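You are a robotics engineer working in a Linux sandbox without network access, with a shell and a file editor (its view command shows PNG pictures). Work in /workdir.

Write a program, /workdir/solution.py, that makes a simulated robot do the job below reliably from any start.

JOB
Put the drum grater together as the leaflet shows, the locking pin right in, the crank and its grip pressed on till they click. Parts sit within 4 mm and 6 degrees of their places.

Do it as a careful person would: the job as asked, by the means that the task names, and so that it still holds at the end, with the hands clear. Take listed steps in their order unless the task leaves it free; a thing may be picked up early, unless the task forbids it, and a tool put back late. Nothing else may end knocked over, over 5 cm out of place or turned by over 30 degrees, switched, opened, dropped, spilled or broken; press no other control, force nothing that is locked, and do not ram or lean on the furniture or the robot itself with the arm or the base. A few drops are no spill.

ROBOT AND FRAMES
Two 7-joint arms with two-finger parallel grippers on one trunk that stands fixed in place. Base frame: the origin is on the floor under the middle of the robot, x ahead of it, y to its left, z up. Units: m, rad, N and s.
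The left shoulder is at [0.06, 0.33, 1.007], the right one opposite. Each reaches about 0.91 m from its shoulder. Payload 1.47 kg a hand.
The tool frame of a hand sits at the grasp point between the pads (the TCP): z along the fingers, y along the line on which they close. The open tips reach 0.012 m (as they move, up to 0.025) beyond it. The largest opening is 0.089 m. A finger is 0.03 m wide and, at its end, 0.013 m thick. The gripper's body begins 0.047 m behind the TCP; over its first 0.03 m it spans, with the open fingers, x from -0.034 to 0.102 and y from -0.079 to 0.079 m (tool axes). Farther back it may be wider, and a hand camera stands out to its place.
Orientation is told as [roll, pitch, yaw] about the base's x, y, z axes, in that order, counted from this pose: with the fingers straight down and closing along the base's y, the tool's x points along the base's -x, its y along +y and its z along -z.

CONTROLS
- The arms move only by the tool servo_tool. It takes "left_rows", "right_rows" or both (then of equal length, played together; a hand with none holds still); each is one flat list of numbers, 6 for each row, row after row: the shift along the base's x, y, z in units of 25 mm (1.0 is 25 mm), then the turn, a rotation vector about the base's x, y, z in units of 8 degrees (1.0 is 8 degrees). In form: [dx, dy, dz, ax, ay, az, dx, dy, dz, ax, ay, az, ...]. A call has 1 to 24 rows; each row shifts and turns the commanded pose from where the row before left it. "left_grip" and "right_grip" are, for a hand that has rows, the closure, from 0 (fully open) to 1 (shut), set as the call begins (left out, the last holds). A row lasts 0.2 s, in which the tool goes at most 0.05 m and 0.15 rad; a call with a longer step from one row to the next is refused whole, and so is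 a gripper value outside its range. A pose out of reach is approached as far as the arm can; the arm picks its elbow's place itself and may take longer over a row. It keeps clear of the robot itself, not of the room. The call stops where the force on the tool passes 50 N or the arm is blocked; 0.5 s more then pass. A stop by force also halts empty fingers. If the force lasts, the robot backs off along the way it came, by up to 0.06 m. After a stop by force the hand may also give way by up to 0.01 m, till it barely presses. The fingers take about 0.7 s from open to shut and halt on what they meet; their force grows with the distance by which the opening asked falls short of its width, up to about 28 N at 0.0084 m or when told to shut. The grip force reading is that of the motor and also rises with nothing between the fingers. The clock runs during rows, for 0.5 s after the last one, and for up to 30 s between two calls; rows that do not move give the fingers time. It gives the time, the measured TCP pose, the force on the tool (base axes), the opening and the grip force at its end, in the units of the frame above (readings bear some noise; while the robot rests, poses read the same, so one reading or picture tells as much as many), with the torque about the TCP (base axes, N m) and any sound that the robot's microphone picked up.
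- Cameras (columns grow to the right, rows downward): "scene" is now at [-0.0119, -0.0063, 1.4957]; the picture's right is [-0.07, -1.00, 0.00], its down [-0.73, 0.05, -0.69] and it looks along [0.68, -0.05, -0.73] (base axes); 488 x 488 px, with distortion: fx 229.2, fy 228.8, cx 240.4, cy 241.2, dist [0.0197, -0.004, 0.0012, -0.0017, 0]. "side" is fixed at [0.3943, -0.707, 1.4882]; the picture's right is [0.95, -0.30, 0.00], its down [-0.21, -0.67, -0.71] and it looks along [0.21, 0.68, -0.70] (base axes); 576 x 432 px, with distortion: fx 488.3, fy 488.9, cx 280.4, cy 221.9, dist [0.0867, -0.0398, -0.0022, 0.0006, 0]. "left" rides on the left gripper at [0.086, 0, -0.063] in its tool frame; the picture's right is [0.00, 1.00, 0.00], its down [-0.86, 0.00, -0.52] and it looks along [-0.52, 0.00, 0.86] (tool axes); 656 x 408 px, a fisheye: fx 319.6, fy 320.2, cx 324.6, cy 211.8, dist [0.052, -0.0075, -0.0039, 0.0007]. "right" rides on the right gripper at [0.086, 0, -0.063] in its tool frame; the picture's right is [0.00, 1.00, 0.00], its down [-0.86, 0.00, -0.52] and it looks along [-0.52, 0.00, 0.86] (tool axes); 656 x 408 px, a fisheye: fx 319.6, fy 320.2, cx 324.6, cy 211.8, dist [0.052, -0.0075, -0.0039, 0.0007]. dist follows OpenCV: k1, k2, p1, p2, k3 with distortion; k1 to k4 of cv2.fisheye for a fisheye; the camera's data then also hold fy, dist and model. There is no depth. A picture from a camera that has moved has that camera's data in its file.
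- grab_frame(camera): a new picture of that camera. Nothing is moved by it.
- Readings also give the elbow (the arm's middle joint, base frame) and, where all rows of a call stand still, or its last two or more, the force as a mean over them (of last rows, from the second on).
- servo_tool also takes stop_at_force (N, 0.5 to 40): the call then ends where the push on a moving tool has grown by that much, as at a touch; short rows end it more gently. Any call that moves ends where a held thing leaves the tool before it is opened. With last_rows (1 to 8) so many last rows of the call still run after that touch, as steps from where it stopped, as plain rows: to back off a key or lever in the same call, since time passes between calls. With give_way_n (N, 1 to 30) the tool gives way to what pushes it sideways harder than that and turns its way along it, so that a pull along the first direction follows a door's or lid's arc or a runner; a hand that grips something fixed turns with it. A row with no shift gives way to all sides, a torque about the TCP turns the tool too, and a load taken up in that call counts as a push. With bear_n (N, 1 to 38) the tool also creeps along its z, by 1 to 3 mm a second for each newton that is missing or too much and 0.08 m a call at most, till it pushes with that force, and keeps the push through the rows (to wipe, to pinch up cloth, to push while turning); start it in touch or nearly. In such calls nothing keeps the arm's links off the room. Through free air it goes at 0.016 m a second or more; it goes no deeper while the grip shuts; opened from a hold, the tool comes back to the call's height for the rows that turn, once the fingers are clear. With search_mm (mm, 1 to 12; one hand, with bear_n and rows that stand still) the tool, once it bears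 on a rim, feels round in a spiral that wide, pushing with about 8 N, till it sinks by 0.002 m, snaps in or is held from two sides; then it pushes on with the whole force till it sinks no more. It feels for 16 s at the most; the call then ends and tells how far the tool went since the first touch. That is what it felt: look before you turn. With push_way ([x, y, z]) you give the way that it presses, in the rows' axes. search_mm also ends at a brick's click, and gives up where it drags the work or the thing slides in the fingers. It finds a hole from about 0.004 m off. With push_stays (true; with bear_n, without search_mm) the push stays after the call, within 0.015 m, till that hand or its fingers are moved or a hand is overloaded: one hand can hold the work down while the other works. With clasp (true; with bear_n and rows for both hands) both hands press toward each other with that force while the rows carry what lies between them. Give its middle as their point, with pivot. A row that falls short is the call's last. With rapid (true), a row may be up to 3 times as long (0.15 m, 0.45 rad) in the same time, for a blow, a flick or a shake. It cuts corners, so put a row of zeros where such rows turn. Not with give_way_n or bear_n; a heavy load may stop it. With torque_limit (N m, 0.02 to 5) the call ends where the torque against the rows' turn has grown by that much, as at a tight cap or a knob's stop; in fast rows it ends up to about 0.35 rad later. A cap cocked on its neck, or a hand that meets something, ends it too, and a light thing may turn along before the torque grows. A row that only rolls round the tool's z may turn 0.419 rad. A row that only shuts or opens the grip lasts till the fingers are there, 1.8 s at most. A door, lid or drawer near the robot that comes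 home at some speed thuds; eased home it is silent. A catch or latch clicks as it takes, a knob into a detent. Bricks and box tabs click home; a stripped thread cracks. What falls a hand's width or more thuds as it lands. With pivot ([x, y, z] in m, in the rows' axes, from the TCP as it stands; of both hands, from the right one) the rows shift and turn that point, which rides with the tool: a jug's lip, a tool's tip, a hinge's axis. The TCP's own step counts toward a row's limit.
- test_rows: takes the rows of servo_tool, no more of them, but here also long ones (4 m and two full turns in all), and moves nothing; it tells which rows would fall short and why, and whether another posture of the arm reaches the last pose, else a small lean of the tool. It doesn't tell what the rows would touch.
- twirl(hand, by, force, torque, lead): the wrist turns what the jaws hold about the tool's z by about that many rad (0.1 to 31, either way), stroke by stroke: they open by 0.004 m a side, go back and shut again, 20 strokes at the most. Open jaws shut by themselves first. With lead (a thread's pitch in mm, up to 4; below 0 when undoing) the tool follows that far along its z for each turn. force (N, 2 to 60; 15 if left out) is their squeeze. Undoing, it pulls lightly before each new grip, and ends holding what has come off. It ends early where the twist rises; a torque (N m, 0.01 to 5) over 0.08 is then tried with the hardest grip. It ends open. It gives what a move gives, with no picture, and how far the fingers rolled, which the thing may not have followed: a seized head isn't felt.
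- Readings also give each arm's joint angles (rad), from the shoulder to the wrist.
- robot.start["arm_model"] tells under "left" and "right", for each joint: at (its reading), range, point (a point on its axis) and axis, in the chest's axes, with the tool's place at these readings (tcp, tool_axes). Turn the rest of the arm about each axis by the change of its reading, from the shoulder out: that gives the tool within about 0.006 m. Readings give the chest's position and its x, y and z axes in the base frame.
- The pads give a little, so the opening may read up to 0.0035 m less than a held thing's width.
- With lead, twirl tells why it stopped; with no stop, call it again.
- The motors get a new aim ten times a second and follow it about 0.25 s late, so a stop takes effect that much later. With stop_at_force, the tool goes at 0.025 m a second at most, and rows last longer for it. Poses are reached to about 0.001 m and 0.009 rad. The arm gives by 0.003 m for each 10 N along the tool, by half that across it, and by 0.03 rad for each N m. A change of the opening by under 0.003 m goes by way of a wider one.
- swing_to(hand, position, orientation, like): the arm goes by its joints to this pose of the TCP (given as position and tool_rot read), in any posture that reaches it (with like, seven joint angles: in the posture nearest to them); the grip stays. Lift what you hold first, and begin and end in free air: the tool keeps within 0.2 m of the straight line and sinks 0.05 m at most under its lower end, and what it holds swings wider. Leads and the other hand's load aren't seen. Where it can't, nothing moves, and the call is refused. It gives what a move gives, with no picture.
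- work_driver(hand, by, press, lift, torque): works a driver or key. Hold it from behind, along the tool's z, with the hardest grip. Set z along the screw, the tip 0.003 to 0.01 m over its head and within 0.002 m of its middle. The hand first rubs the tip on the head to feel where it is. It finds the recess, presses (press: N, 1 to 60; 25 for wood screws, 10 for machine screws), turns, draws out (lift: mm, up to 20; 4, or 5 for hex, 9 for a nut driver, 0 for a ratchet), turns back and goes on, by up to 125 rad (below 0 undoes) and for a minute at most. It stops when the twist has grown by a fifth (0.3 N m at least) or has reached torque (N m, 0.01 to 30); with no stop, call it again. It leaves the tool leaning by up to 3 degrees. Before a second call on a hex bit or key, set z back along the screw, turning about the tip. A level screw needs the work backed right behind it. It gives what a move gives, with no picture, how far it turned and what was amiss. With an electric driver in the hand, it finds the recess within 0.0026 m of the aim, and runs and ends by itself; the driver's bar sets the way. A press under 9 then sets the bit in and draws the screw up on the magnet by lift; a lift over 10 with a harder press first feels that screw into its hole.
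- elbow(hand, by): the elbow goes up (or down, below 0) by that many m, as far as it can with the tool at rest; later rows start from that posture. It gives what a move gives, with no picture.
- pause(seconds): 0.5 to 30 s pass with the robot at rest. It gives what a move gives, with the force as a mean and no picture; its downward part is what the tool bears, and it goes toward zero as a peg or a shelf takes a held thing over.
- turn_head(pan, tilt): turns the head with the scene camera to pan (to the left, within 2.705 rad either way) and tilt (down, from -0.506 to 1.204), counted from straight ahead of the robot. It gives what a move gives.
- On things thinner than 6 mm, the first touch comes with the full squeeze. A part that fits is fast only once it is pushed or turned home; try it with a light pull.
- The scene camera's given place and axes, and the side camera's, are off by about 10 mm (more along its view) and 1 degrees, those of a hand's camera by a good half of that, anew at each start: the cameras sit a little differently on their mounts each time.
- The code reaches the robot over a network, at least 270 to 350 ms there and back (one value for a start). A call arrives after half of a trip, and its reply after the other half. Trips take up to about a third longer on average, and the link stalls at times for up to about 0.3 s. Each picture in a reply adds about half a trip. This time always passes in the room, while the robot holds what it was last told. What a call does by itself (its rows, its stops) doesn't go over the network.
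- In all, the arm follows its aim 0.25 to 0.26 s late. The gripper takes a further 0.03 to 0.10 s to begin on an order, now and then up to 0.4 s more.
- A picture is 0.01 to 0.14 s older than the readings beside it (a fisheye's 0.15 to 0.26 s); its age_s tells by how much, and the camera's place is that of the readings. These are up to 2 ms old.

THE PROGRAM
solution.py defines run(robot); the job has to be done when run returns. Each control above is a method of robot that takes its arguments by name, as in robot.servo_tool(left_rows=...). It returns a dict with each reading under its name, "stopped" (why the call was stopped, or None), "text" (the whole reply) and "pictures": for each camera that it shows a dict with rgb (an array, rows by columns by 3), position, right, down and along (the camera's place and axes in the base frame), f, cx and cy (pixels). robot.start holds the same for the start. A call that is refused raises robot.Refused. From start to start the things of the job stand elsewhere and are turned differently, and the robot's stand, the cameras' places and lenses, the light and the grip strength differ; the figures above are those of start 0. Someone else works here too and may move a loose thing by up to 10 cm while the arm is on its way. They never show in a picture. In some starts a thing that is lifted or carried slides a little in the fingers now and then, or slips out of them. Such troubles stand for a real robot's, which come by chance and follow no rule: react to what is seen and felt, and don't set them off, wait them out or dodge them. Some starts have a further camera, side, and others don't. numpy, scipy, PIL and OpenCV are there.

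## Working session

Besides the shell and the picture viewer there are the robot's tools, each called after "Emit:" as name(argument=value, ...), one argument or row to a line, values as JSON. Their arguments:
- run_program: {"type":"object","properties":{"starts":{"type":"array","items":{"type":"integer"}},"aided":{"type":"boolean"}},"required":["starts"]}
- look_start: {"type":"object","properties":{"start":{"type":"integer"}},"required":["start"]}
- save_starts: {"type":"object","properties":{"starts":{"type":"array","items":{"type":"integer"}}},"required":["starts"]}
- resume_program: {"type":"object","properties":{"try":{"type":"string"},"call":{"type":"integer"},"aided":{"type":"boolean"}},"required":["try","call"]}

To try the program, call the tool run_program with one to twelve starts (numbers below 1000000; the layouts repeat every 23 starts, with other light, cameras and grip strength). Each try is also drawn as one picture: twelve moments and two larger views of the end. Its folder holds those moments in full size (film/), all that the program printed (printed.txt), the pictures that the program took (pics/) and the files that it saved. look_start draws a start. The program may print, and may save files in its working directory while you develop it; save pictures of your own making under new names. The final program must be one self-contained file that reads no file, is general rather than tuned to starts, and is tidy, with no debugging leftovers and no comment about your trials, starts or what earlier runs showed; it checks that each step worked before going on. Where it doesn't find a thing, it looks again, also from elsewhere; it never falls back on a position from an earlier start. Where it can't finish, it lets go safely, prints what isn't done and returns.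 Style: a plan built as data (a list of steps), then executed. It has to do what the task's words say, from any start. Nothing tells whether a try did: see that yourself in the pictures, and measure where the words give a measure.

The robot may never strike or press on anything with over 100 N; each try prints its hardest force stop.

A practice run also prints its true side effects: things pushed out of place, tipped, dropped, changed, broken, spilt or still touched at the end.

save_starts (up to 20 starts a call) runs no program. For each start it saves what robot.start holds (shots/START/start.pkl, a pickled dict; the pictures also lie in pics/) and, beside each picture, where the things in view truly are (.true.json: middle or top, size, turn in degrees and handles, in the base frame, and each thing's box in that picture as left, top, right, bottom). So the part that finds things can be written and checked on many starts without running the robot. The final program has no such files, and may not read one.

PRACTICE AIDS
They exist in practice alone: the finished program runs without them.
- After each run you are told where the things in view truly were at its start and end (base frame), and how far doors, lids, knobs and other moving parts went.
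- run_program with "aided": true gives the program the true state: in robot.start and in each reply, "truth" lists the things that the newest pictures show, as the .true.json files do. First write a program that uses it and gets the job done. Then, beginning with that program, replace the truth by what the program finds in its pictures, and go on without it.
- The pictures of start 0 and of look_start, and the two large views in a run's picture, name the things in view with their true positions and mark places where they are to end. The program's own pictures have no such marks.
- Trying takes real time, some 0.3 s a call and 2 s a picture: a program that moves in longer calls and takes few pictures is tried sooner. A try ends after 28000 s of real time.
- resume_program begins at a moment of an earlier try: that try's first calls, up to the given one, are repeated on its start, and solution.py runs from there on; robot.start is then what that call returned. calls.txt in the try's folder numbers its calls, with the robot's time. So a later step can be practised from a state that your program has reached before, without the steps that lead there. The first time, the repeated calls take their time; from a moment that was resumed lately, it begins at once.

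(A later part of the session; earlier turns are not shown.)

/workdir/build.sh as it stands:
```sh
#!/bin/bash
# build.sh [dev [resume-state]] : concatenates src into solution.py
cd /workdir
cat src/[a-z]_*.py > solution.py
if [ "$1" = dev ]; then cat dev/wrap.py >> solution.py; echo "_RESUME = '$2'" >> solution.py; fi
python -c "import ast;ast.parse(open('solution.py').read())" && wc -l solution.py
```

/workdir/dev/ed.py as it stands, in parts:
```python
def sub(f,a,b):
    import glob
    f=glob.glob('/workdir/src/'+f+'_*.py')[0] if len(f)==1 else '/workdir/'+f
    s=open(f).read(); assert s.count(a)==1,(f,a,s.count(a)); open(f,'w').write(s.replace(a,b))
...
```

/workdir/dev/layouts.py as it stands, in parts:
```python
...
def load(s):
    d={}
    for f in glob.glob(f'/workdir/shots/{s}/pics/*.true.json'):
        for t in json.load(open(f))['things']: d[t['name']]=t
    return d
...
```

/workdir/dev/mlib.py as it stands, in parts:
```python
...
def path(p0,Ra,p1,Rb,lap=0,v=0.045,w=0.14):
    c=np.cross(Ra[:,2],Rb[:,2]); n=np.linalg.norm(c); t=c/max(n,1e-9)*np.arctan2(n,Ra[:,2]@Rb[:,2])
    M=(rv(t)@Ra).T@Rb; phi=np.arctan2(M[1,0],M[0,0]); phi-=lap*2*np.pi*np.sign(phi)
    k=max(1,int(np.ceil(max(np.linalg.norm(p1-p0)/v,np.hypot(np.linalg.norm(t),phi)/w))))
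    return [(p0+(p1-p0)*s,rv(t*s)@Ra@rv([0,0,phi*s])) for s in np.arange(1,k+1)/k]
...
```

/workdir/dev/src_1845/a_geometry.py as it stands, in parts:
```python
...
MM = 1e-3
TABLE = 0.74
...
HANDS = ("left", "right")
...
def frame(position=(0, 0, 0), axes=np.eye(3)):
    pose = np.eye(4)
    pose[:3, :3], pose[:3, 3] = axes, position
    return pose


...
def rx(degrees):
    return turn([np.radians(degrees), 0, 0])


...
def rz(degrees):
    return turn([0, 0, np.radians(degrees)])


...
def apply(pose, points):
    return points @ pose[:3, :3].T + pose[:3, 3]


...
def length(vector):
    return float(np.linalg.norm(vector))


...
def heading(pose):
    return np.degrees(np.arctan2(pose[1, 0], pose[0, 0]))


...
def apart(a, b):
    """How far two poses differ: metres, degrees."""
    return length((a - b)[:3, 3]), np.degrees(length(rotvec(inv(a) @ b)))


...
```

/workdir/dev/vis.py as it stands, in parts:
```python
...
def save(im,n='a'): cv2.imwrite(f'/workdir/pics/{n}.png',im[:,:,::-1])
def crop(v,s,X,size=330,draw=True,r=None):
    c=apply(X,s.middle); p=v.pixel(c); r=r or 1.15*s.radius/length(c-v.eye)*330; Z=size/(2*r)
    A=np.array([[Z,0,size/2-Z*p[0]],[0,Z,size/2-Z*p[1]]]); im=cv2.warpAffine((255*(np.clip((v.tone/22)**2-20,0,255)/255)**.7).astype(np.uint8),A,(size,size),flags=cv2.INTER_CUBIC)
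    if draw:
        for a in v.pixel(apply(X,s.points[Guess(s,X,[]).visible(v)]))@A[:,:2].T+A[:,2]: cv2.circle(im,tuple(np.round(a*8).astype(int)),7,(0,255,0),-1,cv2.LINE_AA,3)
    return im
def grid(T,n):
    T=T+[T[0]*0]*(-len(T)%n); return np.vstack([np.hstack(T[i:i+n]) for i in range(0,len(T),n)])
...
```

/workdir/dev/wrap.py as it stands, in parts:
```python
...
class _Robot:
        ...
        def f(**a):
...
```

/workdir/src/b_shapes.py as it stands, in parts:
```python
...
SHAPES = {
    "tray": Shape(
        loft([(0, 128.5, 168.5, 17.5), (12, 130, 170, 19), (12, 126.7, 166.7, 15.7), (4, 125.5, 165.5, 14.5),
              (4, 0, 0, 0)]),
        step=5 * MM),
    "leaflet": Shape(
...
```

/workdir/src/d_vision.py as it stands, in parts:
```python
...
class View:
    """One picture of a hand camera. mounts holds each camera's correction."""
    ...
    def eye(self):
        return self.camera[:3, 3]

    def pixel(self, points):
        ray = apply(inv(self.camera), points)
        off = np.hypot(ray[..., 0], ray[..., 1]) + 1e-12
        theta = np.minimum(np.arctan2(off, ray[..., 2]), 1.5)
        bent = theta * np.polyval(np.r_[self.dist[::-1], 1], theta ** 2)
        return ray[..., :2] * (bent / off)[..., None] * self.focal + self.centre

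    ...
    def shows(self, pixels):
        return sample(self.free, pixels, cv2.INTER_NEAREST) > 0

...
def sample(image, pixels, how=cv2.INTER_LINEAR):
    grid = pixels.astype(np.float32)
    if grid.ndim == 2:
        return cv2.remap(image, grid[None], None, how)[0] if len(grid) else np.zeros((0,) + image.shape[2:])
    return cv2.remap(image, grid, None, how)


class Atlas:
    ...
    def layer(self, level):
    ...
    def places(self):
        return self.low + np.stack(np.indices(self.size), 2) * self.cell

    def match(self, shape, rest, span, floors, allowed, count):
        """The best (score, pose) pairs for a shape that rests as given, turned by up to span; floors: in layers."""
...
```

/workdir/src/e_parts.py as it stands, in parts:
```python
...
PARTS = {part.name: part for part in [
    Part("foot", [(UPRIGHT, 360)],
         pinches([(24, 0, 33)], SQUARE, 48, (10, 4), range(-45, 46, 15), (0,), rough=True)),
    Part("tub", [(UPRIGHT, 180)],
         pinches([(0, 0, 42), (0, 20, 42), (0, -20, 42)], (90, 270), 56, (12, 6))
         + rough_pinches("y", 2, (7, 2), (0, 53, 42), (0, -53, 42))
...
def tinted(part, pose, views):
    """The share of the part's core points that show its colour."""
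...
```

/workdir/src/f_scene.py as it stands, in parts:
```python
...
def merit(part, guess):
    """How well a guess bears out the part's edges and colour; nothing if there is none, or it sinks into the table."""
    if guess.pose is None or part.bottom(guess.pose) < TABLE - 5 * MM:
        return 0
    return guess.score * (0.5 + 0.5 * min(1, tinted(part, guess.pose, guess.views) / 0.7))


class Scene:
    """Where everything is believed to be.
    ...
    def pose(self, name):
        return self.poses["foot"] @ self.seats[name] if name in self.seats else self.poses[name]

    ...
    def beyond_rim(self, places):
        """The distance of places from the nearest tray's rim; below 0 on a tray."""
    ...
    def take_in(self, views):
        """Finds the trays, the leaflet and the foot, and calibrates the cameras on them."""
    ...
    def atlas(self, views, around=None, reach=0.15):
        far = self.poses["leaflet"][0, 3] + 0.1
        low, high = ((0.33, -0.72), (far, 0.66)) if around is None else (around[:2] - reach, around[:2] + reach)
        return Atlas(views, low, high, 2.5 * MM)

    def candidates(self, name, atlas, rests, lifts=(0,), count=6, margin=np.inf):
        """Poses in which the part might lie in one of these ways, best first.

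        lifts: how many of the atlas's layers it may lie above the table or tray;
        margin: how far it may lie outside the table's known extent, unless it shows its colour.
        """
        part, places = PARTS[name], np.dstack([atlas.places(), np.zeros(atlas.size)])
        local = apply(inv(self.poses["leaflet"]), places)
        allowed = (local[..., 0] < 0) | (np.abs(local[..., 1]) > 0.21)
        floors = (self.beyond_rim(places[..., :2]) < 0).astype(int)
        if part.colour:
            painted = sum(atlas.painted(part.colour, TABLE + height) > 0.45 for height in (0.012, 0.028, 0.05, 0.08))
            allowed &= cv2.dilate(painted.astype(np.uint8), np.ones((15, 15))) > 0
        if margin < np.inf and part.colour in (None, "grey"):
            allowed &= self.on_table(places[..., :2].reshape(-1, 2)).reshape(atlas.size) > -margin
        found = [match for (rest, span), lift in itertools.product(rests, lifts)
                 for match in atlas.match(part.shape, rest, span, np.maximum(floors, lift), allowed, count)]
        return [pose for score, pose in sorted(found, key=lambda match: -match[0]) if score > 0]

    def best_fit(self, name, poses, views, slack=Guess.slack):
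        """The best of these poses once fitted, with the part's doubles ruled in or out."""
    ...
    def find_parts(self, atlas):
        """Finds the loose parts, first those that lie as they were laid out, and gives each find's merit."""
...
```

View /workdir/runs/034_start91/film.png

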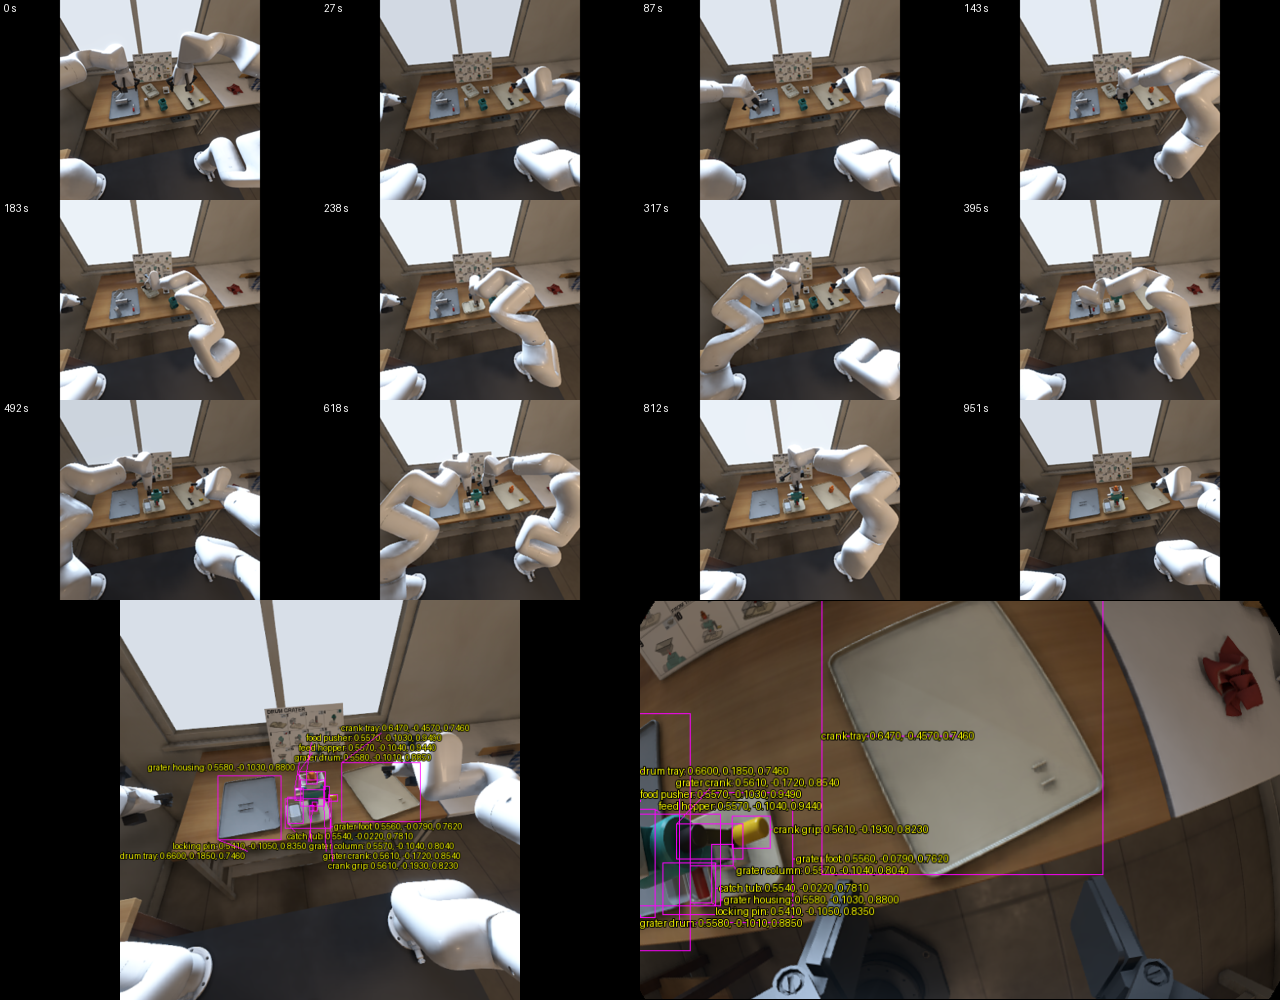

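```bash
cd /workdir; cat dev/t14.py; cat dev/vis.py | head -40; cat dev/sv.py; cat dev/ed.py
```

```text
from vis import *
def err(n,P,x):
    part=PARTS.get(n); tw=part.twins if part else HALF_TURNS
    b=min((x@t for t in tw),key=lambda y:apart(P,y)[1]); return (P-b)[:3,3]*1e3,apart(P,b)[1]
if __name__=='__main__':
  for s in map(int,sys.argv[1:]):
    L=loadlog(s); M,V=getviews(L); X=truths(L); t=time.time(); S=Scene(M); S.take_in(V); A=S.atlas(V); out=[]
    m=S.find_parts(A); out+=['MISSING '+n for n in m if n not in S.poses]; out.append('min %.2f'%min(m.values()))
    S.calibrate(V)
    for n in PARTS:
        if n in S.poses:
            e,a=err(n,S.poses[n],X[n]); out.append(f'{n[:3]} {e[0]:.1f} {e[1]:.1f}'+(f' z{e[2]:.1f}' if abs(e[2])>1.2 else '')+(f' A{a:.0f}' if a>2.5 else ''))
    h=[hollowness(PARTS[n],S.poses[n],V)-hollowness(PARTS[n],S.poses[n]@PARTS[n].doubles[0],V) for n in ('column','grip') if n in S.poses]
    print(s,f'{time.time()-t:.0f}s','|'.join(out),np.round(h),flush=True); pickle.dump((S.poses,S.footprints,S.cradles,M),open(f'/tmp/scene{s}.pkl','wb'))
import sys,pickle,glob,time
for f in sorted(glob.glob('/workdir/src/[a-i]_*.py')): exec(compile(open(f).read(),f,'exec'))
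np.set_printoptions(precision=1,suppress=True,linewidth=170)
def loadlog(s): return pickle.load(open(glob.glob(f'/workdir/runs/0[12][90]_start{s}/log.pkl')[0],'rb'))
def truths(L):
    T={t['name']:t for l in L for t in l['truth']}; X={}
    for name,t in T.items():
        n=name.split()[-1]; c=np.array(t['centre'])
        if n=='pin': X[n]=frame(c)@rz(t['yaw']+90)
        elif n=='drum': X[n]=frame(c)@rz(T['drum tray']['yaw'])
        elif n=='grip': X[n]=frame(c)@rz(T['crank tray']['yaw'])
        elif n=='crank': X[n]=frame(c)@rz(t['yaw']-90)@rx(90)
        elif n=='tray': X[name]=frame([c[0],c[1],0.74])@rz(t['yaw'])
        elif n in SHAPES: X[n]=frame([c[0],c[1],t['foot_top_z'][0]])@rz(t['yaw'])
    return X
def getviews(L):
    M={h:np.eye(4) for h in HANDS}
    return M,[View(l['pic'],l['hand'],l['tool'],l['w'],M) for l in L]
def shp(n): return SHAPES[n.split()[-1]]
def overlay(v,items,Z=2,mask=True):
    im=cv2.resize((255*(np.clip((v.tone/22)**2-20,0,255)/255)**.75).astype(np.uint8),None,fx=Z,fy=Z,interpolation=cv2.INTER_CUBIC)
    if mask: im[cv2.resize(v.free,None,fx=Z,fy=Z,interpolation=cv2.INTER_NEAREST)==0,1]//=2
    for s,X in items:
        i=Guess(s,X,[]).visible(v)
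        for a in (v.pixel(apply(X,s.points[i]))+.5)*Z-.5: cv2.circle(im,tuple(np.round(a*8).astype(int)),6,(0,255,0),-1,cv2.LINE_AA,3)
    return im
def save(im,n='a'): cv2.imwrite(f'/workdir/pics/{n}.png',im[:,:,::-1])
def crop(v,s,X,size=330,draw=True,r=None):
    c=apply(X,s.middle); p=v.pixel(c); r=r or 1.15*s.radius/length(c-v.eye)*330; Z=size/(2*r)
    A=np.array([[Z,0,size/2-Z*p[0]],[0,Z,size/2-Z*p[1]]]); im=cv2.warpAffine((255*(np.clip((v.tone/22)**2-20,0,255)/255)**.7).astype(np.uint8),A,(size,size),flags=cv2.INTER_CUBIC)
    if draw:
        for a in v.pixel(apply(X,s.points[Guess(s,X,[]).visible(v)]))@A[:,:2].T+A[:,2]: cv2.circle(im,tuple(np.round(a*8).astype(int)),7,(0,255,0),-1,cv2.LINE_AA,3)
    return im
def grid(T,n):
    T=T+[T[0]*0]*(-len(T)%n); return np.vstack([np.hstack(T[i:i+n]) for i in range(0,len(T),n)])
def loadviews(run):
    L=[]
    for name in sorted(glob.glob(f'/workdir/runs/{run}/views*.pkl')):
        with open(name,'rb') as f:
            while True:
from vis import *
# sv.py run Z draw idx...
L=loadviews(sys.argv[1]); Z=int(sys.argv[2]); save(grid([shot(L[int(i)],Z,sys.argv[3]=='1') for i in sys.argv[4:]],2 if Z==1 else 1))
def sub(f,a,b):
    import glob
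    f=glob.glob('/workdir/src/'+f+'_*.py')[0] if len(f)==1 else '/workdir/'+f
    s=open(f).read(); assert s.count(a)==1,(f,a,s.count(a)); open(f,'w').write(s.replace(a,b))
def between(f,a,b,new):
    import glob
    f=glob.glob('/workdir/src/'+f+'_*.py')[0] if len(f)==1 else '/workdir/'+f
    s=open(f).read(); assert s.count(a)==1,(f,a,s.count(a)); i=s.index(a); j=s.index(b,i+1) if b else len(s); open(f,'w').write(s[:i]+new+s[j:])
```

```bash
cd /workdir/dev; sed -n 40,70p vis.py; cat > t60.py <<'E'
from vis import *
# first survey of a run, again, with chroma statistics
def first(run):
    L=[]
    with open(f'/workdir/runs/{run}/views00.pkl','rb') as f:
        while len(L)<10: L.append(pickle.load(f))
    return L
if __name__=='__main__':
  for run in sys.argv[1:]:
    L=first(run); M={h:np.eye(4) for h in HANDS}; V=[View(l['pic'],l['hand'],l['tool'],l['w'],M) for l in L]
    S=Scene(M); S.take_in(V); A=S.atlas(V); m=S.find_parts(A)
    print(run,{k:round(float(v),2) for k,v in m.items()})
    T={t['name']:t for l in L for t in l['truth'] or []}
    c=np.array(T['grater crank']['centre']); P=frame(c)@rz(T['grater crank']['yaw']-90)@rx(90)
    for v,l in zip(V,L):
        px=v.pixel(apply(P,np.array(PARTS['crank'].cores)*MM))
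        if v.shows(px).all():
            rgb=cv2.GaussianBlur(np.asarray(l['pic']['rgb'],np.float32),(0,0),.7); col=sample(rgb,px); ch=np.log(col[:,::2]+8)-np.log(col[:,1:2]+8)
            print(v.hand,col.round().tolist(),np.round(ch.astype(float),2).tolist(),sample(v.colours,px,cv2.INTER_NEAREST))
    save(grid([crop(v,SHAPES['crank'],P,250,False) for v in V if v.shows(v.pixel(c[None]))[0]],5))
E
python t60.py 034_start91
```

```text
            while True:
                try: L.append(pickle.load(f))
                except EOFError: break
    return L
def mk(l,M=None): return View(l['pic'],l['hand'],l['tool'],l['w'],M or l['mounts'])
def scene_of(l):
    S=Scene(l['mounts']); S.poses,S.seats=dict(l['poses']),dict(l['seats']); return S
def shot(l,Z=1,draw=True):
    v=mk(l); S=scene_of(l); items=[(shape_of(n),S.pose(n)) for n in {*S.poses,*S.seats} if n not in [a for a,_ in l['loads'].values()] and n in PARTS]
    items+=[(SHAPES[n],v.tool@h) for hand,(n,h) in l['loads'].items() if hand==v.hand]
    im=overlay(v,items if draw else [],Z,False); cv2.putText(im,f"{l['n']} {l['tag']}",(5,15),0,.5,(255,255,0),1); return im
034_start91 {'tub': 0.67, 'column': 0.67, 'housing': 0.62, 'pin': 0.64, 'drum': 0.72, 'grip': 0.65, 'hopper': 0.7, 'pusher': 0.66, 'crank': 0.0}
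right [[40.0, 39.0, 38.0], [42.0, 37.0, 35.0], [45.0, 43.0, 39.0]] [[0.02, -0.03], [0.11, -0.05], [0.04, -0.08]] [0 0 0]
right [[53.0, 48.0, 46.0], [60.0, 67.0, 78.0], [40.0, 44.0, 51.0]] [[0.08, -0.04], [-0.09, 0.14], [-0.08, 0.13]] [0 0 0]
right [[25.0, 24.0, 25.0], [31.0, 29.0, 29.0], [30.0, 27.0, 26.0]] [[0.02, 0.04], [0.05, 0.01], [0.1, -0.04]] [0 0 0]
```

View /workdir/pics/a.png

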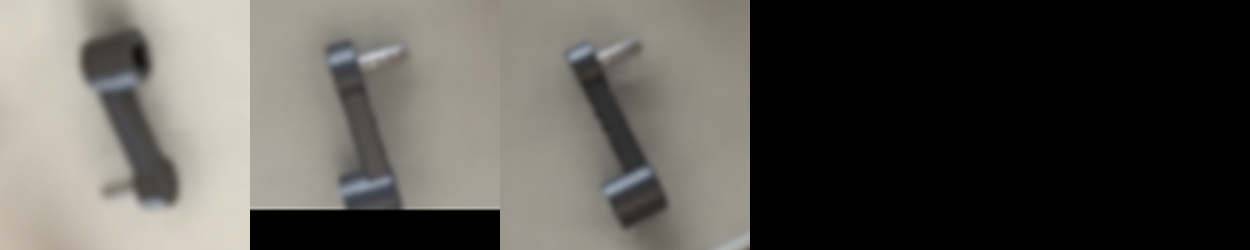

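```bash
cd /workdir/dev; cat > t61.py <<'E'
from t60 import *
L=first(sys.argv[1]); M={h:np.eye(4) for h in HANDS}; V=[View(l['pic'],l['hand'],l['tool'],l['w'],M) for l in L]
S=Scene(M); S.take_in(V); A=S.atlas(V)
T={t['name']:t for l in L for t in l['truth'] or []}
c=np.array(T['grater crank']['centre']); P=frame(c)@rz(T['grater crank']['yaw']-90)@rx(90)
C=S.candidates('crank',A,PARTS['crank'].rests)
for p in C: print(np.round(p[:3,3]*1e3), round(heading(p)), p[2,:3], np.round(apart(p,P),3))
g=S.best_fit('crank',C,V); print(g.pose, g.score, merit(PARTS['crank'],g))
g=S.best_fit('crank',[P],V); print(g.pose[:3,3]*1e3, g.score, merit(PARTS['crank'],g), tinted(PARTS['crank'],g.pose,g.views))
E
python t61.py 034_start91
```

```text
[492. 120. 752.] 0 [ 0. -1.  0.] [  0.6 180. ]
[492. 145. 752.] 0 [ 0. -1.  0.] [  0.6 180. ]
[490. 182. 752.] 0 [ 0. -1.  0.] [  0.6 180. ]
[490. 208. 752.] 0 [ 0. -1.  0.] [  0.6 180. ]
[490. 187. 752.] 4 [0. 1. 0.] [ 0.6 83.3]
[492. 133. 752.] 0 [0. 1. 0.] [ 0.6 79. ]
[502.  88. 756.] 0 [ 0. -1.  0.] [  0.5 180. ]
[490. 220. 752.] 4 [0. 1. 0.] [ 0.7 83.3]
[492. 105. 752.] 0 [0. 1. 0.] [ 0.5 79. ]
[490. 157. 752.] 4 [0. 1. 0.] [ 0.6 83.3]
[487. 235. 752.] 0 [ 0. -1.  0.] [  0.7 180. ]
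[487. 245. 752.] 4 [0. 1. 0.] [ 0.7 83.3]
[[ 1.   0.   0.1  0.5]
 [ 0.1 -0.  -1.   0.1]
 [-0.   1.  -0.   0.8]
 [ 0.   0.   0.   1. ]] 0.34571079590902914 0.3438112860413971
[ 546.6 -439.6  756. ] 0.7644774070095122 0.7644774070095122 1.0
```

```bash
cd /workdir/dev; cat >> t61.py <<'E'
part=PARTS['crank']; floors=(S.beyond_rim(A.places())<0).astype(int)
for rest,span in part.rests:
    F=A.match(part.shape,rest,span,floors,np.ones(A.size,bool),20)
    print([(round(float(s),2),*np.round(p[:2,3]*1e3).astype(int).tolist()) for s,p in F])
painted = sum(A.painted(part.colour, TABLE + height) > 0.45 for height in (0.012, 0.028, 0.05, 0.08))
i=((c[:2]-A.low)/A.cell).astype(int); print(painted[i[0]-3:i[0]+4,i[1]-3:i[1]+4])
im=A.layer(4).max(0); im=cv2.resize(np.dstack([im,im,np.maximum(im,(painted>0)*90).astype(np.uint8)])[::-1,::-1],None,fx=2,fy=2); save(im)
E
python t61.py 034_start91 | tail -10
```

```text
[ 546.6 -439.6  756. ] 0.7644774070095122 0.7644774070095122 1.0
[(0.35, 490, 187), (0.35, 492, 133), (0.35, 490, 220), (0.35, 492, 105), (0.35, 490, 157), (0.34, 487, 245), (0.34, 547, -440), (0.33, 677, -83), (0.33, 732, -250), (0.33, 492, 270), (0.33, 675, -110), (0.32, 810, 95), (0.32, 915, 8), (0.31, 830, 137), (0.31, 830, 165), (0.31, 730, -53), (0.3, 907, -45), (0.3, 470, -698), (0.3, 743, -107), (0.3, 667, 225)]
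[(0.36, 492, 120), (0.36, 492, 145), (0.35, 490, 182), (0.35, 490, 208), (0.35, 502, 88), (0.35, 487, 235), (0.33, 735, -212), (0.33, 487, 260), (0.33, 673, -100), (0.32, 723, -57), (0.31, 810, 135), (0.31, 808, 167), (0.31, 915, 10), (0.31, 815, 107), (0.3, 750, -10), (0.3, 667, 225), (0.3, 735, -250), (0.3, 907, -115), (0.3, 810, 280), (0.3, 480, -698)]
[[4 4 4 4 4 4 4]
 [4 4 4 4 4 4 4]
 [4 4 4 4 4 4 4]
 [4 4 4 4 4 4 4]
 [4 4 4 4 4 4 4]
 [4 4 4 4 4 4 4]
 [4 4 4 4 4 4 4]]
```

View /workdir/pics/a.png

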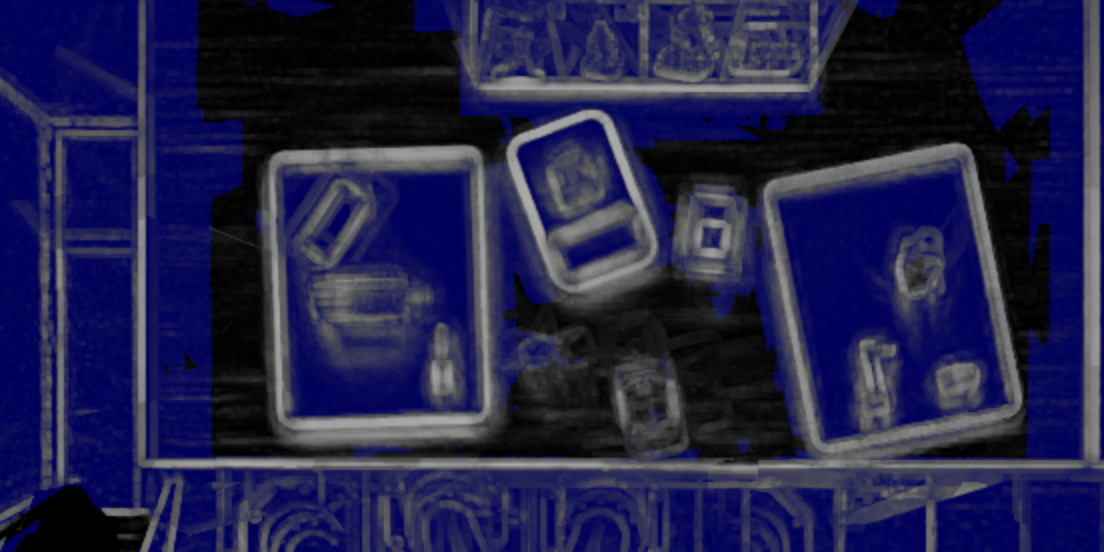

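```bash
cd /workdir/dev; python - <<'E'
from ed import *
sub('f','def candidates(self, name, atlas, rests, lifts=(0,), count=6, margin=np.inf):','def candidates(self, name, atlas, rests, lifts=(0,), count=None, margin=np.inf):')
sub('f','''        lifts: how many of the atlas's layers it may lie above the table or tray;
''','''        lifts: how many of the atlas's layers it may lie above the table or tray; count: poses for each way;
''')
sub('f','''        found = [match for (rest, span), lift in''','''        count = count or (18 if atlas.views[1:] else 6)
        found = [match for (rest, span), lift in''')
E
cat > t62.py <<'E'
from t60 import *
import os
for run in sys.argv[1:]:
    run=os.path.basename(run)
    try: L=first(run)
    except Exception as e: print(run,'skip'); continue
    t=time.time(); M={h:np.eye(4) for h in HANDS}; V=[View(l['pic'],l['hand'],l['tool'],l['w'],M) for l in L]
    S=Scene(M); S.take_in(V); A=S.atlas(V); m=S.find_parts(A)
    T={t['name'].split()[-1]:t for l in L for t in l['truth'] or []}
    bad=[(n,round(length(apply(S.poses[n],SHAPES[n].middle)-T[n]['centre'])*1e3)) for n in PARTS if n in S.poses and n in T and length(apply(S.poses[n],SHAPES[n].middle)-T[n]['centre'])>0.005]
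    print(run,f'{time.time()-t:.0f}s min {min(m.values()):.2f}',min(m,key=m.get),[n for n in PARTS if n not in S.poses],bad,flush=True)
E
ls -d ../runs/03[0-4]_* | wc -l; (python t62.py ../runs/03[24]_* > /tmp/a.txt &  python t62.py ../runs/03[13]_* > /tmp/b.txt; wait); cat /tmp/a.txt /tmp/b.txt
```

```text
27
Still running in the background as job /tmp/bash_jobs.1000/3ca6a18a08e7 (pid 18993).
```

```bash
cat /tmp/a.txt /tmp/b.txt; top -bn1 | head -12; env | grep -i thread
```

```text
032_start77 56s min 0.60 pin [] []
032_start78 60s min 0.64 tub [] []
032_start79 52s min 0.68 housing [] []
032_start80 51s min 0.63 pin [] []
032_start81 53s min 0.59 column [] []
032_start82 54s min 0.64 column [] []
034_start88 55s min 0.58 tub [] []
034_start89 51s min 0.56 column [] []
034_start90 56s min 0.67 pin [] []
034_start91 56s min 0.62 housing [] []
034_start92 57s min 0.58 tub [] []
031_start71 52s min 0.61 column [] []
031_start72 53s min 0.65 tub [] []
031_start73 56s min 0.65 pin [] []
031_start74 52s min 0.62 housing [] []
031_start75 53s min 0.64 pin [] []
031_start76 50s min 0.66 tub [] []
033_start83 49s min 0.62 column [] []
033_start84 56s min 0.66 column [] []
033_start85 53s min 0.55 hopper [] []
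033_start86 55s min 0.58 tub [] []
033_start87 58s min 0.64 pin [] []
top - 20:33:56 up  4:03,  0 users,  load average: 0.00, 0.82, 1.27
Tasks: 71 total, 1 running, 70 sleep, 0 d-sleep, 0 stopped, 0 zombie
%Cpu(s):  0.0 us,  2.4 sy,  0.0 ni, 97.6 id,  0.0 wa,  0.0 hi,  0.0 si,  0.0 st 
MiB Mem :   3987.3 total,   3821.4 free,    266.3 used,     47.3 buff/cache     
MiB Swap:      0.0 total,      0.0 free,      0.0 used.   3721.0 avail Mem 

  PID USER      PR  NI    VIRT    RES    SHR S  %CPU  %MEM     TIME+ COMMAND
    1 root      10 -10   67712  13280   9936 S   0.0   0.3   1:52.74 process_a+
    2 root      20   0       0      0      0 S   0.0   0.0   0:00.00 kthreadd
    3 root      20   0       0      0      0 S   0.0   0.0   0:00.00 pool_work+
    4 root       0 -20       0      0      0 I   0.0   0.0   0:00.00 kworker/R+
    5 root       0 -20       0      0      0 I   0.0   0.0   0:00.00 kworker/R+
```

```bash
cd /workdir; echo "{}" > dev/drops.txt; ./build.sh; cp -r src dev/src_2035; ls runs/034_start91/film runs/034_start91/pics | head -30; tail -3 runs/034_start91/calls.txt | cut -c1-300
```

```text
2214 solution.py
runs/034_start91/film:
00_0s.png
01_27s.png
02_87s.png
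03_143s.png
04_183s.png
05_238s.png
06_317s.png
07_395s.png
08_492s.png
09_618s.png
10_812s.png
11_951s.png

runs/034_start91/pics:
000_left.json
000_left.png
000_right.json
000_right.png
000_scene.json
000_scene.png
000_side.json
000_side.png
007_left.json
007_left.png
008_right.json
008_right.png
014_left.json
014_left.png
015_right.json
440 927.8 s grab_frame
441 947.3 s test_rows
442 950.9 s servo_tool
```

Emit:
run_program(
  starts=[93,94,95,96,97],
)

```text
start 93: the program ran to its end; ended at 1235 s after 566 calls; force stops 0; side effects: none; picture: runs/035_start93/film.png
truly, at the start (base frame, m): grater foot middle [0.626, -0.083, 0.762], turned 85.0 degrees; catch tub middle [0.847, 0.262, 0.769], turned -2.0 degrees; grater column middle [0.649, 0.372, 0.788], turned -101.0 degrees; grater housing middle [0.854, -0.061, 0.8], turned -34.0 degrees; locking pin middle [0.658, 0.146, 0.752], turned -98.0 degrees; grater drum middle [0.745, 0.216, 0.767], turned 80.0 degrees; feed hopper middle [0.757, -0.359, 0.761], turned 83.0 degrees; food pusher middle [0.85, -0.359, 0.785], turned -21.0 degrees; grater crank middle [0.639, -0.409, 0.756], turned 5.0 degrees; crank grip middle [0.627, -0.508, 0.756], turned 96.0 degrees; processor work bowl middle [0.2, 0.61, 0.961], turned -90.0 degrees
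truly, at the end (base frame, m): grater foot middle [0.639, -0.058, 0.762], turned -88.0 degrees; catch tub middle [0.638, -0.001, 0.781], turned 92.0 degrees; grater column middle [0.64, -0.083, 0.804], turned -88.0 degrees; grater housing middle [0.64, -0.082, 0.88], turned -88.0 degrees; locking pin middle [0.624, -0.083, 0.835], turned -88.0 degrees; grater drum middle [0.64, -0.08, 0.885], turned -178.0 degrees; feed hopper middle [0.64, -0.083, 0.944], turned 92.0 degrees; food pusher middle [0.641, -0.082, 0.949], turned 2.0 degrees; grater crank middle [0.643, -0.151, 0.854], turned -1.0 degrees; crank grip middle [0.645, -0.172, 0.823], turned 2.0 degrees; processor work bowl middle [0.2, 0.61, 0.961], turned -90.0 degrees; crank tray middle [0.736, -0.438, 0.746], turned -85.0 degrees; drum tray middle [0.759, 0.209, 0.746], turned -98.0 degrees
Setback with the last look: the hopper has worked loose
Setback with the last look: the hopper has worked loose
Setback with the last look: the hopper has worked loose
The grater is put together.

start 94: the program ran to its end; ended at 765 s after 363 calls; force stops 0; side effects: none; picture: runs/035_start94/film.png
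truly, at the start (base frame, m): grater foot middle [0.641, -0.062, 0.762], turned 74.0 degrees; catch tub middle [0.727, 0.29, 0.769], turned -176.0 degrees; grater column middle [0.583, 0.273, 0.792], turned -102.0 degrees; grater housing middle [0.818, -0.033, 0.8], turned -120.0 degrees; locking pin middle [0.553, 0.205, 0.752], turned -98.0 degrees; grater drum middle [0.641, 0.274, 0.767], turned 60.0 degrees; feed hopper middle [0.678, -0.276, 0.761], turned 174.0 degrees; food pusher middle [0.78, -0.418, 0.785], turned -11.0 degrees; grater crank middle [0.549, -0.333, 0.756], turned -1.0 degrees; crank grip middle [0.528, -0.43, 0.756], turned 90.0 degrees; drum tray middle [0.655, 0.266, 0.746], turned -98.0 degrees; crank tray middle [0.643, -0.371, 0.746], turned -91.0 degrees
truly, at the end (base frame, m): grater foot middle [0.574, -0.032, 0.762], turned -85.0 degrees; catch tub middle [0.568, 0.025, 0.781], turned 95.0 degrees; grater column middle [0.575, -0.056, 0.804], turned -85.0 degrees; grater housing middle [0.575, -0.055, 0.88], turned -86.0 degrees; locking pin middle [0.559, -0.057, 0.835], turned -86.0 degrees; grater drum middle [0.575, -0.054, 0.885], turned -176.0 degrees; feed hopper middle [0.575, -0.056, 0.944], turned -86.0 degrees; food pusher middle [0.574, -0.056, 0.949], turned 4.0 degrees; grater crank middle [0.58, -0.125, 0.854], turned -155.0 degrees; crank grip middle [0.581, -0.145, 0.823], turned 3.0 degrees; crank tray middle [0.643, -0.371, 0.746], turned -91.0 degrees; drum tray middle [0.655, 0.266, 0.746], turned -98.0 degrees
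The grater is put together.

start 95: the program ran to its end; ended at 806 s after 402 calls; force stops 0; side effects: none; picture: runs/035_start95/film.png
truly, at the start (base frame, m): grater foot middle [0.703, -0.081, 0.762], turned -37.0 degrees; catch tub middle [0.742, 0.234, 0.769], turned -51.0 degrees; grater column middle [0.488, 0.023, 0.788], turned -42.0 degrees; grater housing middle [0.767, -0.542, 0.8], turned 71.0 degrees; locking pin middle [0.548, 0.192, 0.752], turned -97.0 degrees; grater drum middle [0.634, 0.263, 0.767], turned 82.0 degrees; feed hopper middle [0.739, -0.293, 0.761], turned 129.0 degrees; food pusher middle [0.496, -0.148, 0.781], turned -70.0 degrees; grater crank middle [0.557, -0.362, 0.756], turned 6.0 degrees; crank grip middle [0.546, -0.461, 0.756], turned 95.0 degrees; drum tray middle [0.648, 0.255, 0.746], turned -97.0 degrees; crank tray middle [0.655, -0.389, 0.746], turned -84.0 degrees
truly, at the end (base frame, m): grater foot middle [0.585, -0.035, 0.762], turned -88.0 degrees; catch tub middle [0.583, 0.023, 0.781], turned -88.0 degrees; grater column middle [0.585, -0.059, 0.804], turned -88.0 degrees; grater housing middle [0.586, -0.059, 0.88], turned -88.0 degrees; locking pin middle [0.57, -0.061, 0.835], turned -87.0 degrees; grater drum middle [0.586, -0.057, 0.885], turned -178.0 degrees; feed hopper middle [0.586, -0.06, 0.944], turned 92.0 degrees; food pusher middle [0.584, -0.059, 0.949], turned -88.0 degrees; grater crank middle [0.588, -0.128, 0.854], turned -170.0 degrees; crank grip middle [0.588, -0.149, 0.823], turned 2.0 degrees; crank tray middle [0.655, -0.389, 0.746], turned -84.0 degrees; drum tray middle [0.65, 0.255, 0.746], turned -97.0 degrees
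The grater is put together.

start 96: the program ran to its end; ended at 1027 s after 521 calls; force stops 0; side effects: none; picture: runs/035_start96/film.png
truly, at the start (base frame, m): grater foot middle [0.627, -0.129, 0.762], turned -83.0 degrees; catch tub middle [0.788, 0.0, 0.765], turned 154.0 degrees; grater column middle [0.491, 0.181, 0.792], turned 171.0 degrees; grater housing middle [0.784, -0.141, 0.8], turned 162.0 degrees; locking pin middle [0.54, 0.137, 0.752], turned -96.0 degrees; grater drum middle [0.625, 0.209, 0.767], turned 53.0 degrees; feed hopper middle [0.681, -0.407, 0.761], turned 173.0 degrees; food pusher middle [0.742, -0.507, 0.785], turned -10.0 degrees; grater crank middle [0.554, -0.363, 0.756], turned -5.0 degrees; crank grip middle [0.525, -0.457, 0.756], turned 85.0 degrees; drum tray middle [0.639, 0.202, 0.746], turned -96.0 degrees
truly, at the end (base frame, m): grater foot middle [0.569, -0.055, 0.762], turned -81.0 degrees; catch tub middle [0.56, 0.001, 0.781], turned 99.0 degrees; grater column middle [0.572, -0.08, 0.804], turned 99.0 degrees; grater housing middle [0.572, -0.079, 0.88], turned -81.0 degrees; locking pin middle [0.556, -0.082, 0.835], turned -81.0 degrees; grater drum middle [0.572, -0.077, 0.885], turned -171.0 degrees; feed hopper middle [0.573, -0.08, 0.944], turned -81.0 degrees; food pusher middle [0.571, -0.08, 0.949], turned 10.0 degrees; grater crank middle [0.583, -0.148, 0.854], turned -152.0 degrees; crank grip middle [0.586, -0.168, 0.823], turned 9.0 degrees; crank tray middle [0.645, -0.408, 0.746], turned -95.0 degrees; drum tray middle [0.639, 0.201, 0.746], turned -96.0 degrees; processor work bowl middle [0.1, 0.61, 0.961], turned -90.0 degrees
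Setback with the housing: the part slipped in the right hand
Setback with the crank: the fingers did not get round the drum
The grater is put together.

start 97: the program ran to its end; ended at 753 s after 352 calls; force stops 0; side effects: none; picture: runs/035_start97/film.png
truly, at the start (base frame, m): grater foot middle [0.53, -0.045, 0.762], turned 118.0 degrees; catch tub middle [0.689, 0.229, 0.769], turned -169.0 degrees; grater column middle [0.803, 0.206, 0.788], turned 162.0 degrees; grater housing middle [0.716, -0.174, 0.8], turned 73.0 degrees; locking pin middle [0.491, 0.146, 0.752], turned -89.0 degrees; grater drum middle [0.567, 0.228, 0.767], turned 90.0 degrees; feed hopper middle [0.664, -0.406, 0.761], turned 6.0 degrees; food pusher middle [0.503, -0.531, 0.781], turned -128.0 degrees; grater crank middle [0.521, -0.297, 0.756], turned 1.0 degrees; crank grip middle [0.503, -0.395, 0.756], turned 90.0 degrees; drum tray middle [0.582, 0.223, 0.746], turned -89.0 degrees; crank tray middle [0.616, -0.332, 0.746], turned -89.0 degrees
truly, at the end (base frame, m): grater foot middle [0.514, -0.039, 0.762], turned -96.0 degrees; catch tub middle [0.521, 0.018, 0.781], turned 84.0 degrees; grater column middle [0.511, -0.063, 0.804], turned 84.0 degrees; grater housing middle [0.512, -0.062, 0.88], turned -97.0 degrees; locking pin middle [0.496, -0.061, 0.835], turned -97.0 degrees; grater drum middle [0.512, -0.061, 0.885], turned 173.0 degrees; feed hopper middle [0.512, -0.063, 0.944], turned 83.0 degrees; food pusher middle [0.511, -0.062, 0.949], turned -97.0 degrees; grater crank middle [0.503, -0.131, 0.854], turned -172.0 degrees; crank grip middle [0.5, -0.151, 0.823], turned -8.0 degrees; crank tray middle [0.616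, -0.332, 0.746], turned -89.0 degrees; drum tray middle [0.582, 0.223, 0.746], turned -89.0 degrees
The grater is put together.
```

```bash
cd /workdir; cat > dev/endchk.py <<'E'
"""stdin: per line: start; then x y z(mm) yaw for foot,tub,column,housing,pin,drum,hopper,pusher,crank,grip separated by ';'"""
import sys,numpy as np
N='tub column housing pin drum hopper pusher crank grip'.split()
H=dict(tub=(-58,0,781),column=(24,0,804),housing=(24,0,880),pin=(24,-15,835.5),drum=(23,0,885.5),hopper=(24,0,944),pusher=(24,0,949),crank=(94,0,854.3),grip=(114.5,0,823.3))
for l in sys.stdin:
    if not l.strip(): continue
    s,*r=l.split(';'); r=[np.array(x.split(),float) for x in r]; f=r[0]; a=np.radians(f[3]); R=np.array([[np.cos(a),np.sin(a)],[-np.sin(a),np.cos(a)]])
    o=[]
    for n,p in zip(N,r[1:]):
        e=np.r_[R@(p[:2]-f[:2]),p[2]]-H[n]; y=(p[3]-f[3]+45)%90-45 if len(p)>3 else 0
        o.append(f'{n} {np.linalg.norm(e):.1f}mm/{abs(y):.0f}°')
    print(s,', '.join(o))
E
python dev/endchk.py <<'E'
93;639 -58 762 -88;638 -1 781 92;640 -83 804 -88;640 -82 880 -88;624 -83 835 -88;640 -80 885 -178;640 -83 944 92;641 -82 949 2;643 -151 854;645 -172 823 2
94;574 -32 762 -85;568 25 781 95;575 -56 804 -85;575 -55 880 -86;559 -57 835 -86;575 -54 885 -176;575 -56 944 -86;574 -56 949 4;580 -125 854;581 -145 823 3
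95;585 -35 762 -88;583 23 781 -88;585 -59 804 -88;586 -59 880 -88;570 -61 835 -87;586 -57 885 -178;586 -60 944 92;584 -59 949 -88;588 -128 854;588 -149 823 2
96;569 -55 762 -81;560 1 781 99;572 -80 804 99;572 -79 880 -81;556 -82 835 -81;572 -77 885 -171;573 -80 944 -81;571 -80 949 10;583 -148 854;586 -168 823 9
97;514 -39 762 -96;521 18 781 84;511 -63 804 84;512 -62 880 -97;496 -61 835 -97;512 -61 885 173;512 -63 944 83;511 -62 949 -97;503 -131 854;500 -151 823 -8
E
ls runs/035_start93/pics | grep png | tail -60 | tr '\n' ' '; cat runs/035_start93/pics/$(ls runs/035_start93/pics | grep json | tail -1); tail -5 runs/035_start93/calls.txt
```

```text
93 tub 1.4mm/0°, column 1.0mm/0°, housing 0.2mm/0°, pin 1.1mm/0°, drum 1.1mm/0°, hopper 1.0mm/0°, pusher 1.2mm/0°, crank 1.2mm/0°, grip 2.1mm/0°
94 tub 1.2mm/0°, column 1.1mm/0°, housing 1.4mm/1°, pin 2.2mm/1°, drum 1.4mm/1°, hopper 1.1mm/1°, pusher 2.1mm/1°, crank 2.3mm/0°, grip 3.2mm/2°
95 tub 0.0mm/0°, column 0.8mm/0°, housing 0.2mm/0°, pin 1.8mm/1°, drum 1.1mm/0°, hopper 1.0mm/0°, pusher 1.8mm/0°, crank 1.0mm/0°, grip 1.1mm/0°
96 tub 1.3mm/0°, column 1.5mm/0°, housing 0.8mm/0°, pin 2.2mm/0°, drum 1.1mm/0°, hopper 1.3mm/0°, pusher 2.2mm/1°, crank 0.8mm/0°, grip 1.0mm/0°
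97 tub 1.2mm/0°, column 0.5mm/0°, housing 1.0mm/1°, pin 0.8mm/1°, drum 1.1mm/1°, hopper 0.5mm/1°, pusher 1.0mm/1°, crank 1.9mm/0°, grip 2.8mm/2°
259_left.png 264_right.png 284_right.png 294_right.png 304_right.png 307_right.png 320_right.png 328_right.png 340_left.png 362_right.png 377_right.png 380_right.png 387_right.png 396_right.png 400_right.png 403_right.png 410_right.png 415_right.png 421_right.png 428_right.png 434_left.png 439_left.png 447_right.png 451_right.png 459_left.png 460_right.png 466_left.png 467_right.png 473_left.png 474_right.png 480_left.png 481_right.png 486_left.png 491_left.png 497_right.png 502_right.png 511_left.png 512_right.png 519_left.png 520_right.png 527_left.png 528_right.png 534_left.png 535_right.png 541_left.png 546_left.png 553_right.png 558_right.png 567_left.png 568_right.png 575_left.png 576_right.png 583_left.png 584_right.png 590_left.png 591_right.png 597_left.png 602_left.png 609_right.png 614_right.png {"position": [0.6934, -0.2707, 0.9809], "right": [-0.8878, -0.4602, -0.0008], "down": [-0.3362, 0.6475, 0.6839], "along": [-0.3143, 0.6074, -0.7296], "f": 319.6, "cx": 324.6, "cy": 211.8, "fy": 320.2, "dist": [0.052, -0.0075, -0.0039, 0.0007], "model": "fisheye", "age_s": 0.198}562 1203.1 s pause
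563 1203.5 s grab_frame
564 1230.5 s elbow
565 1231.1 s test_rows
566 1234.5 s servo_tool
```

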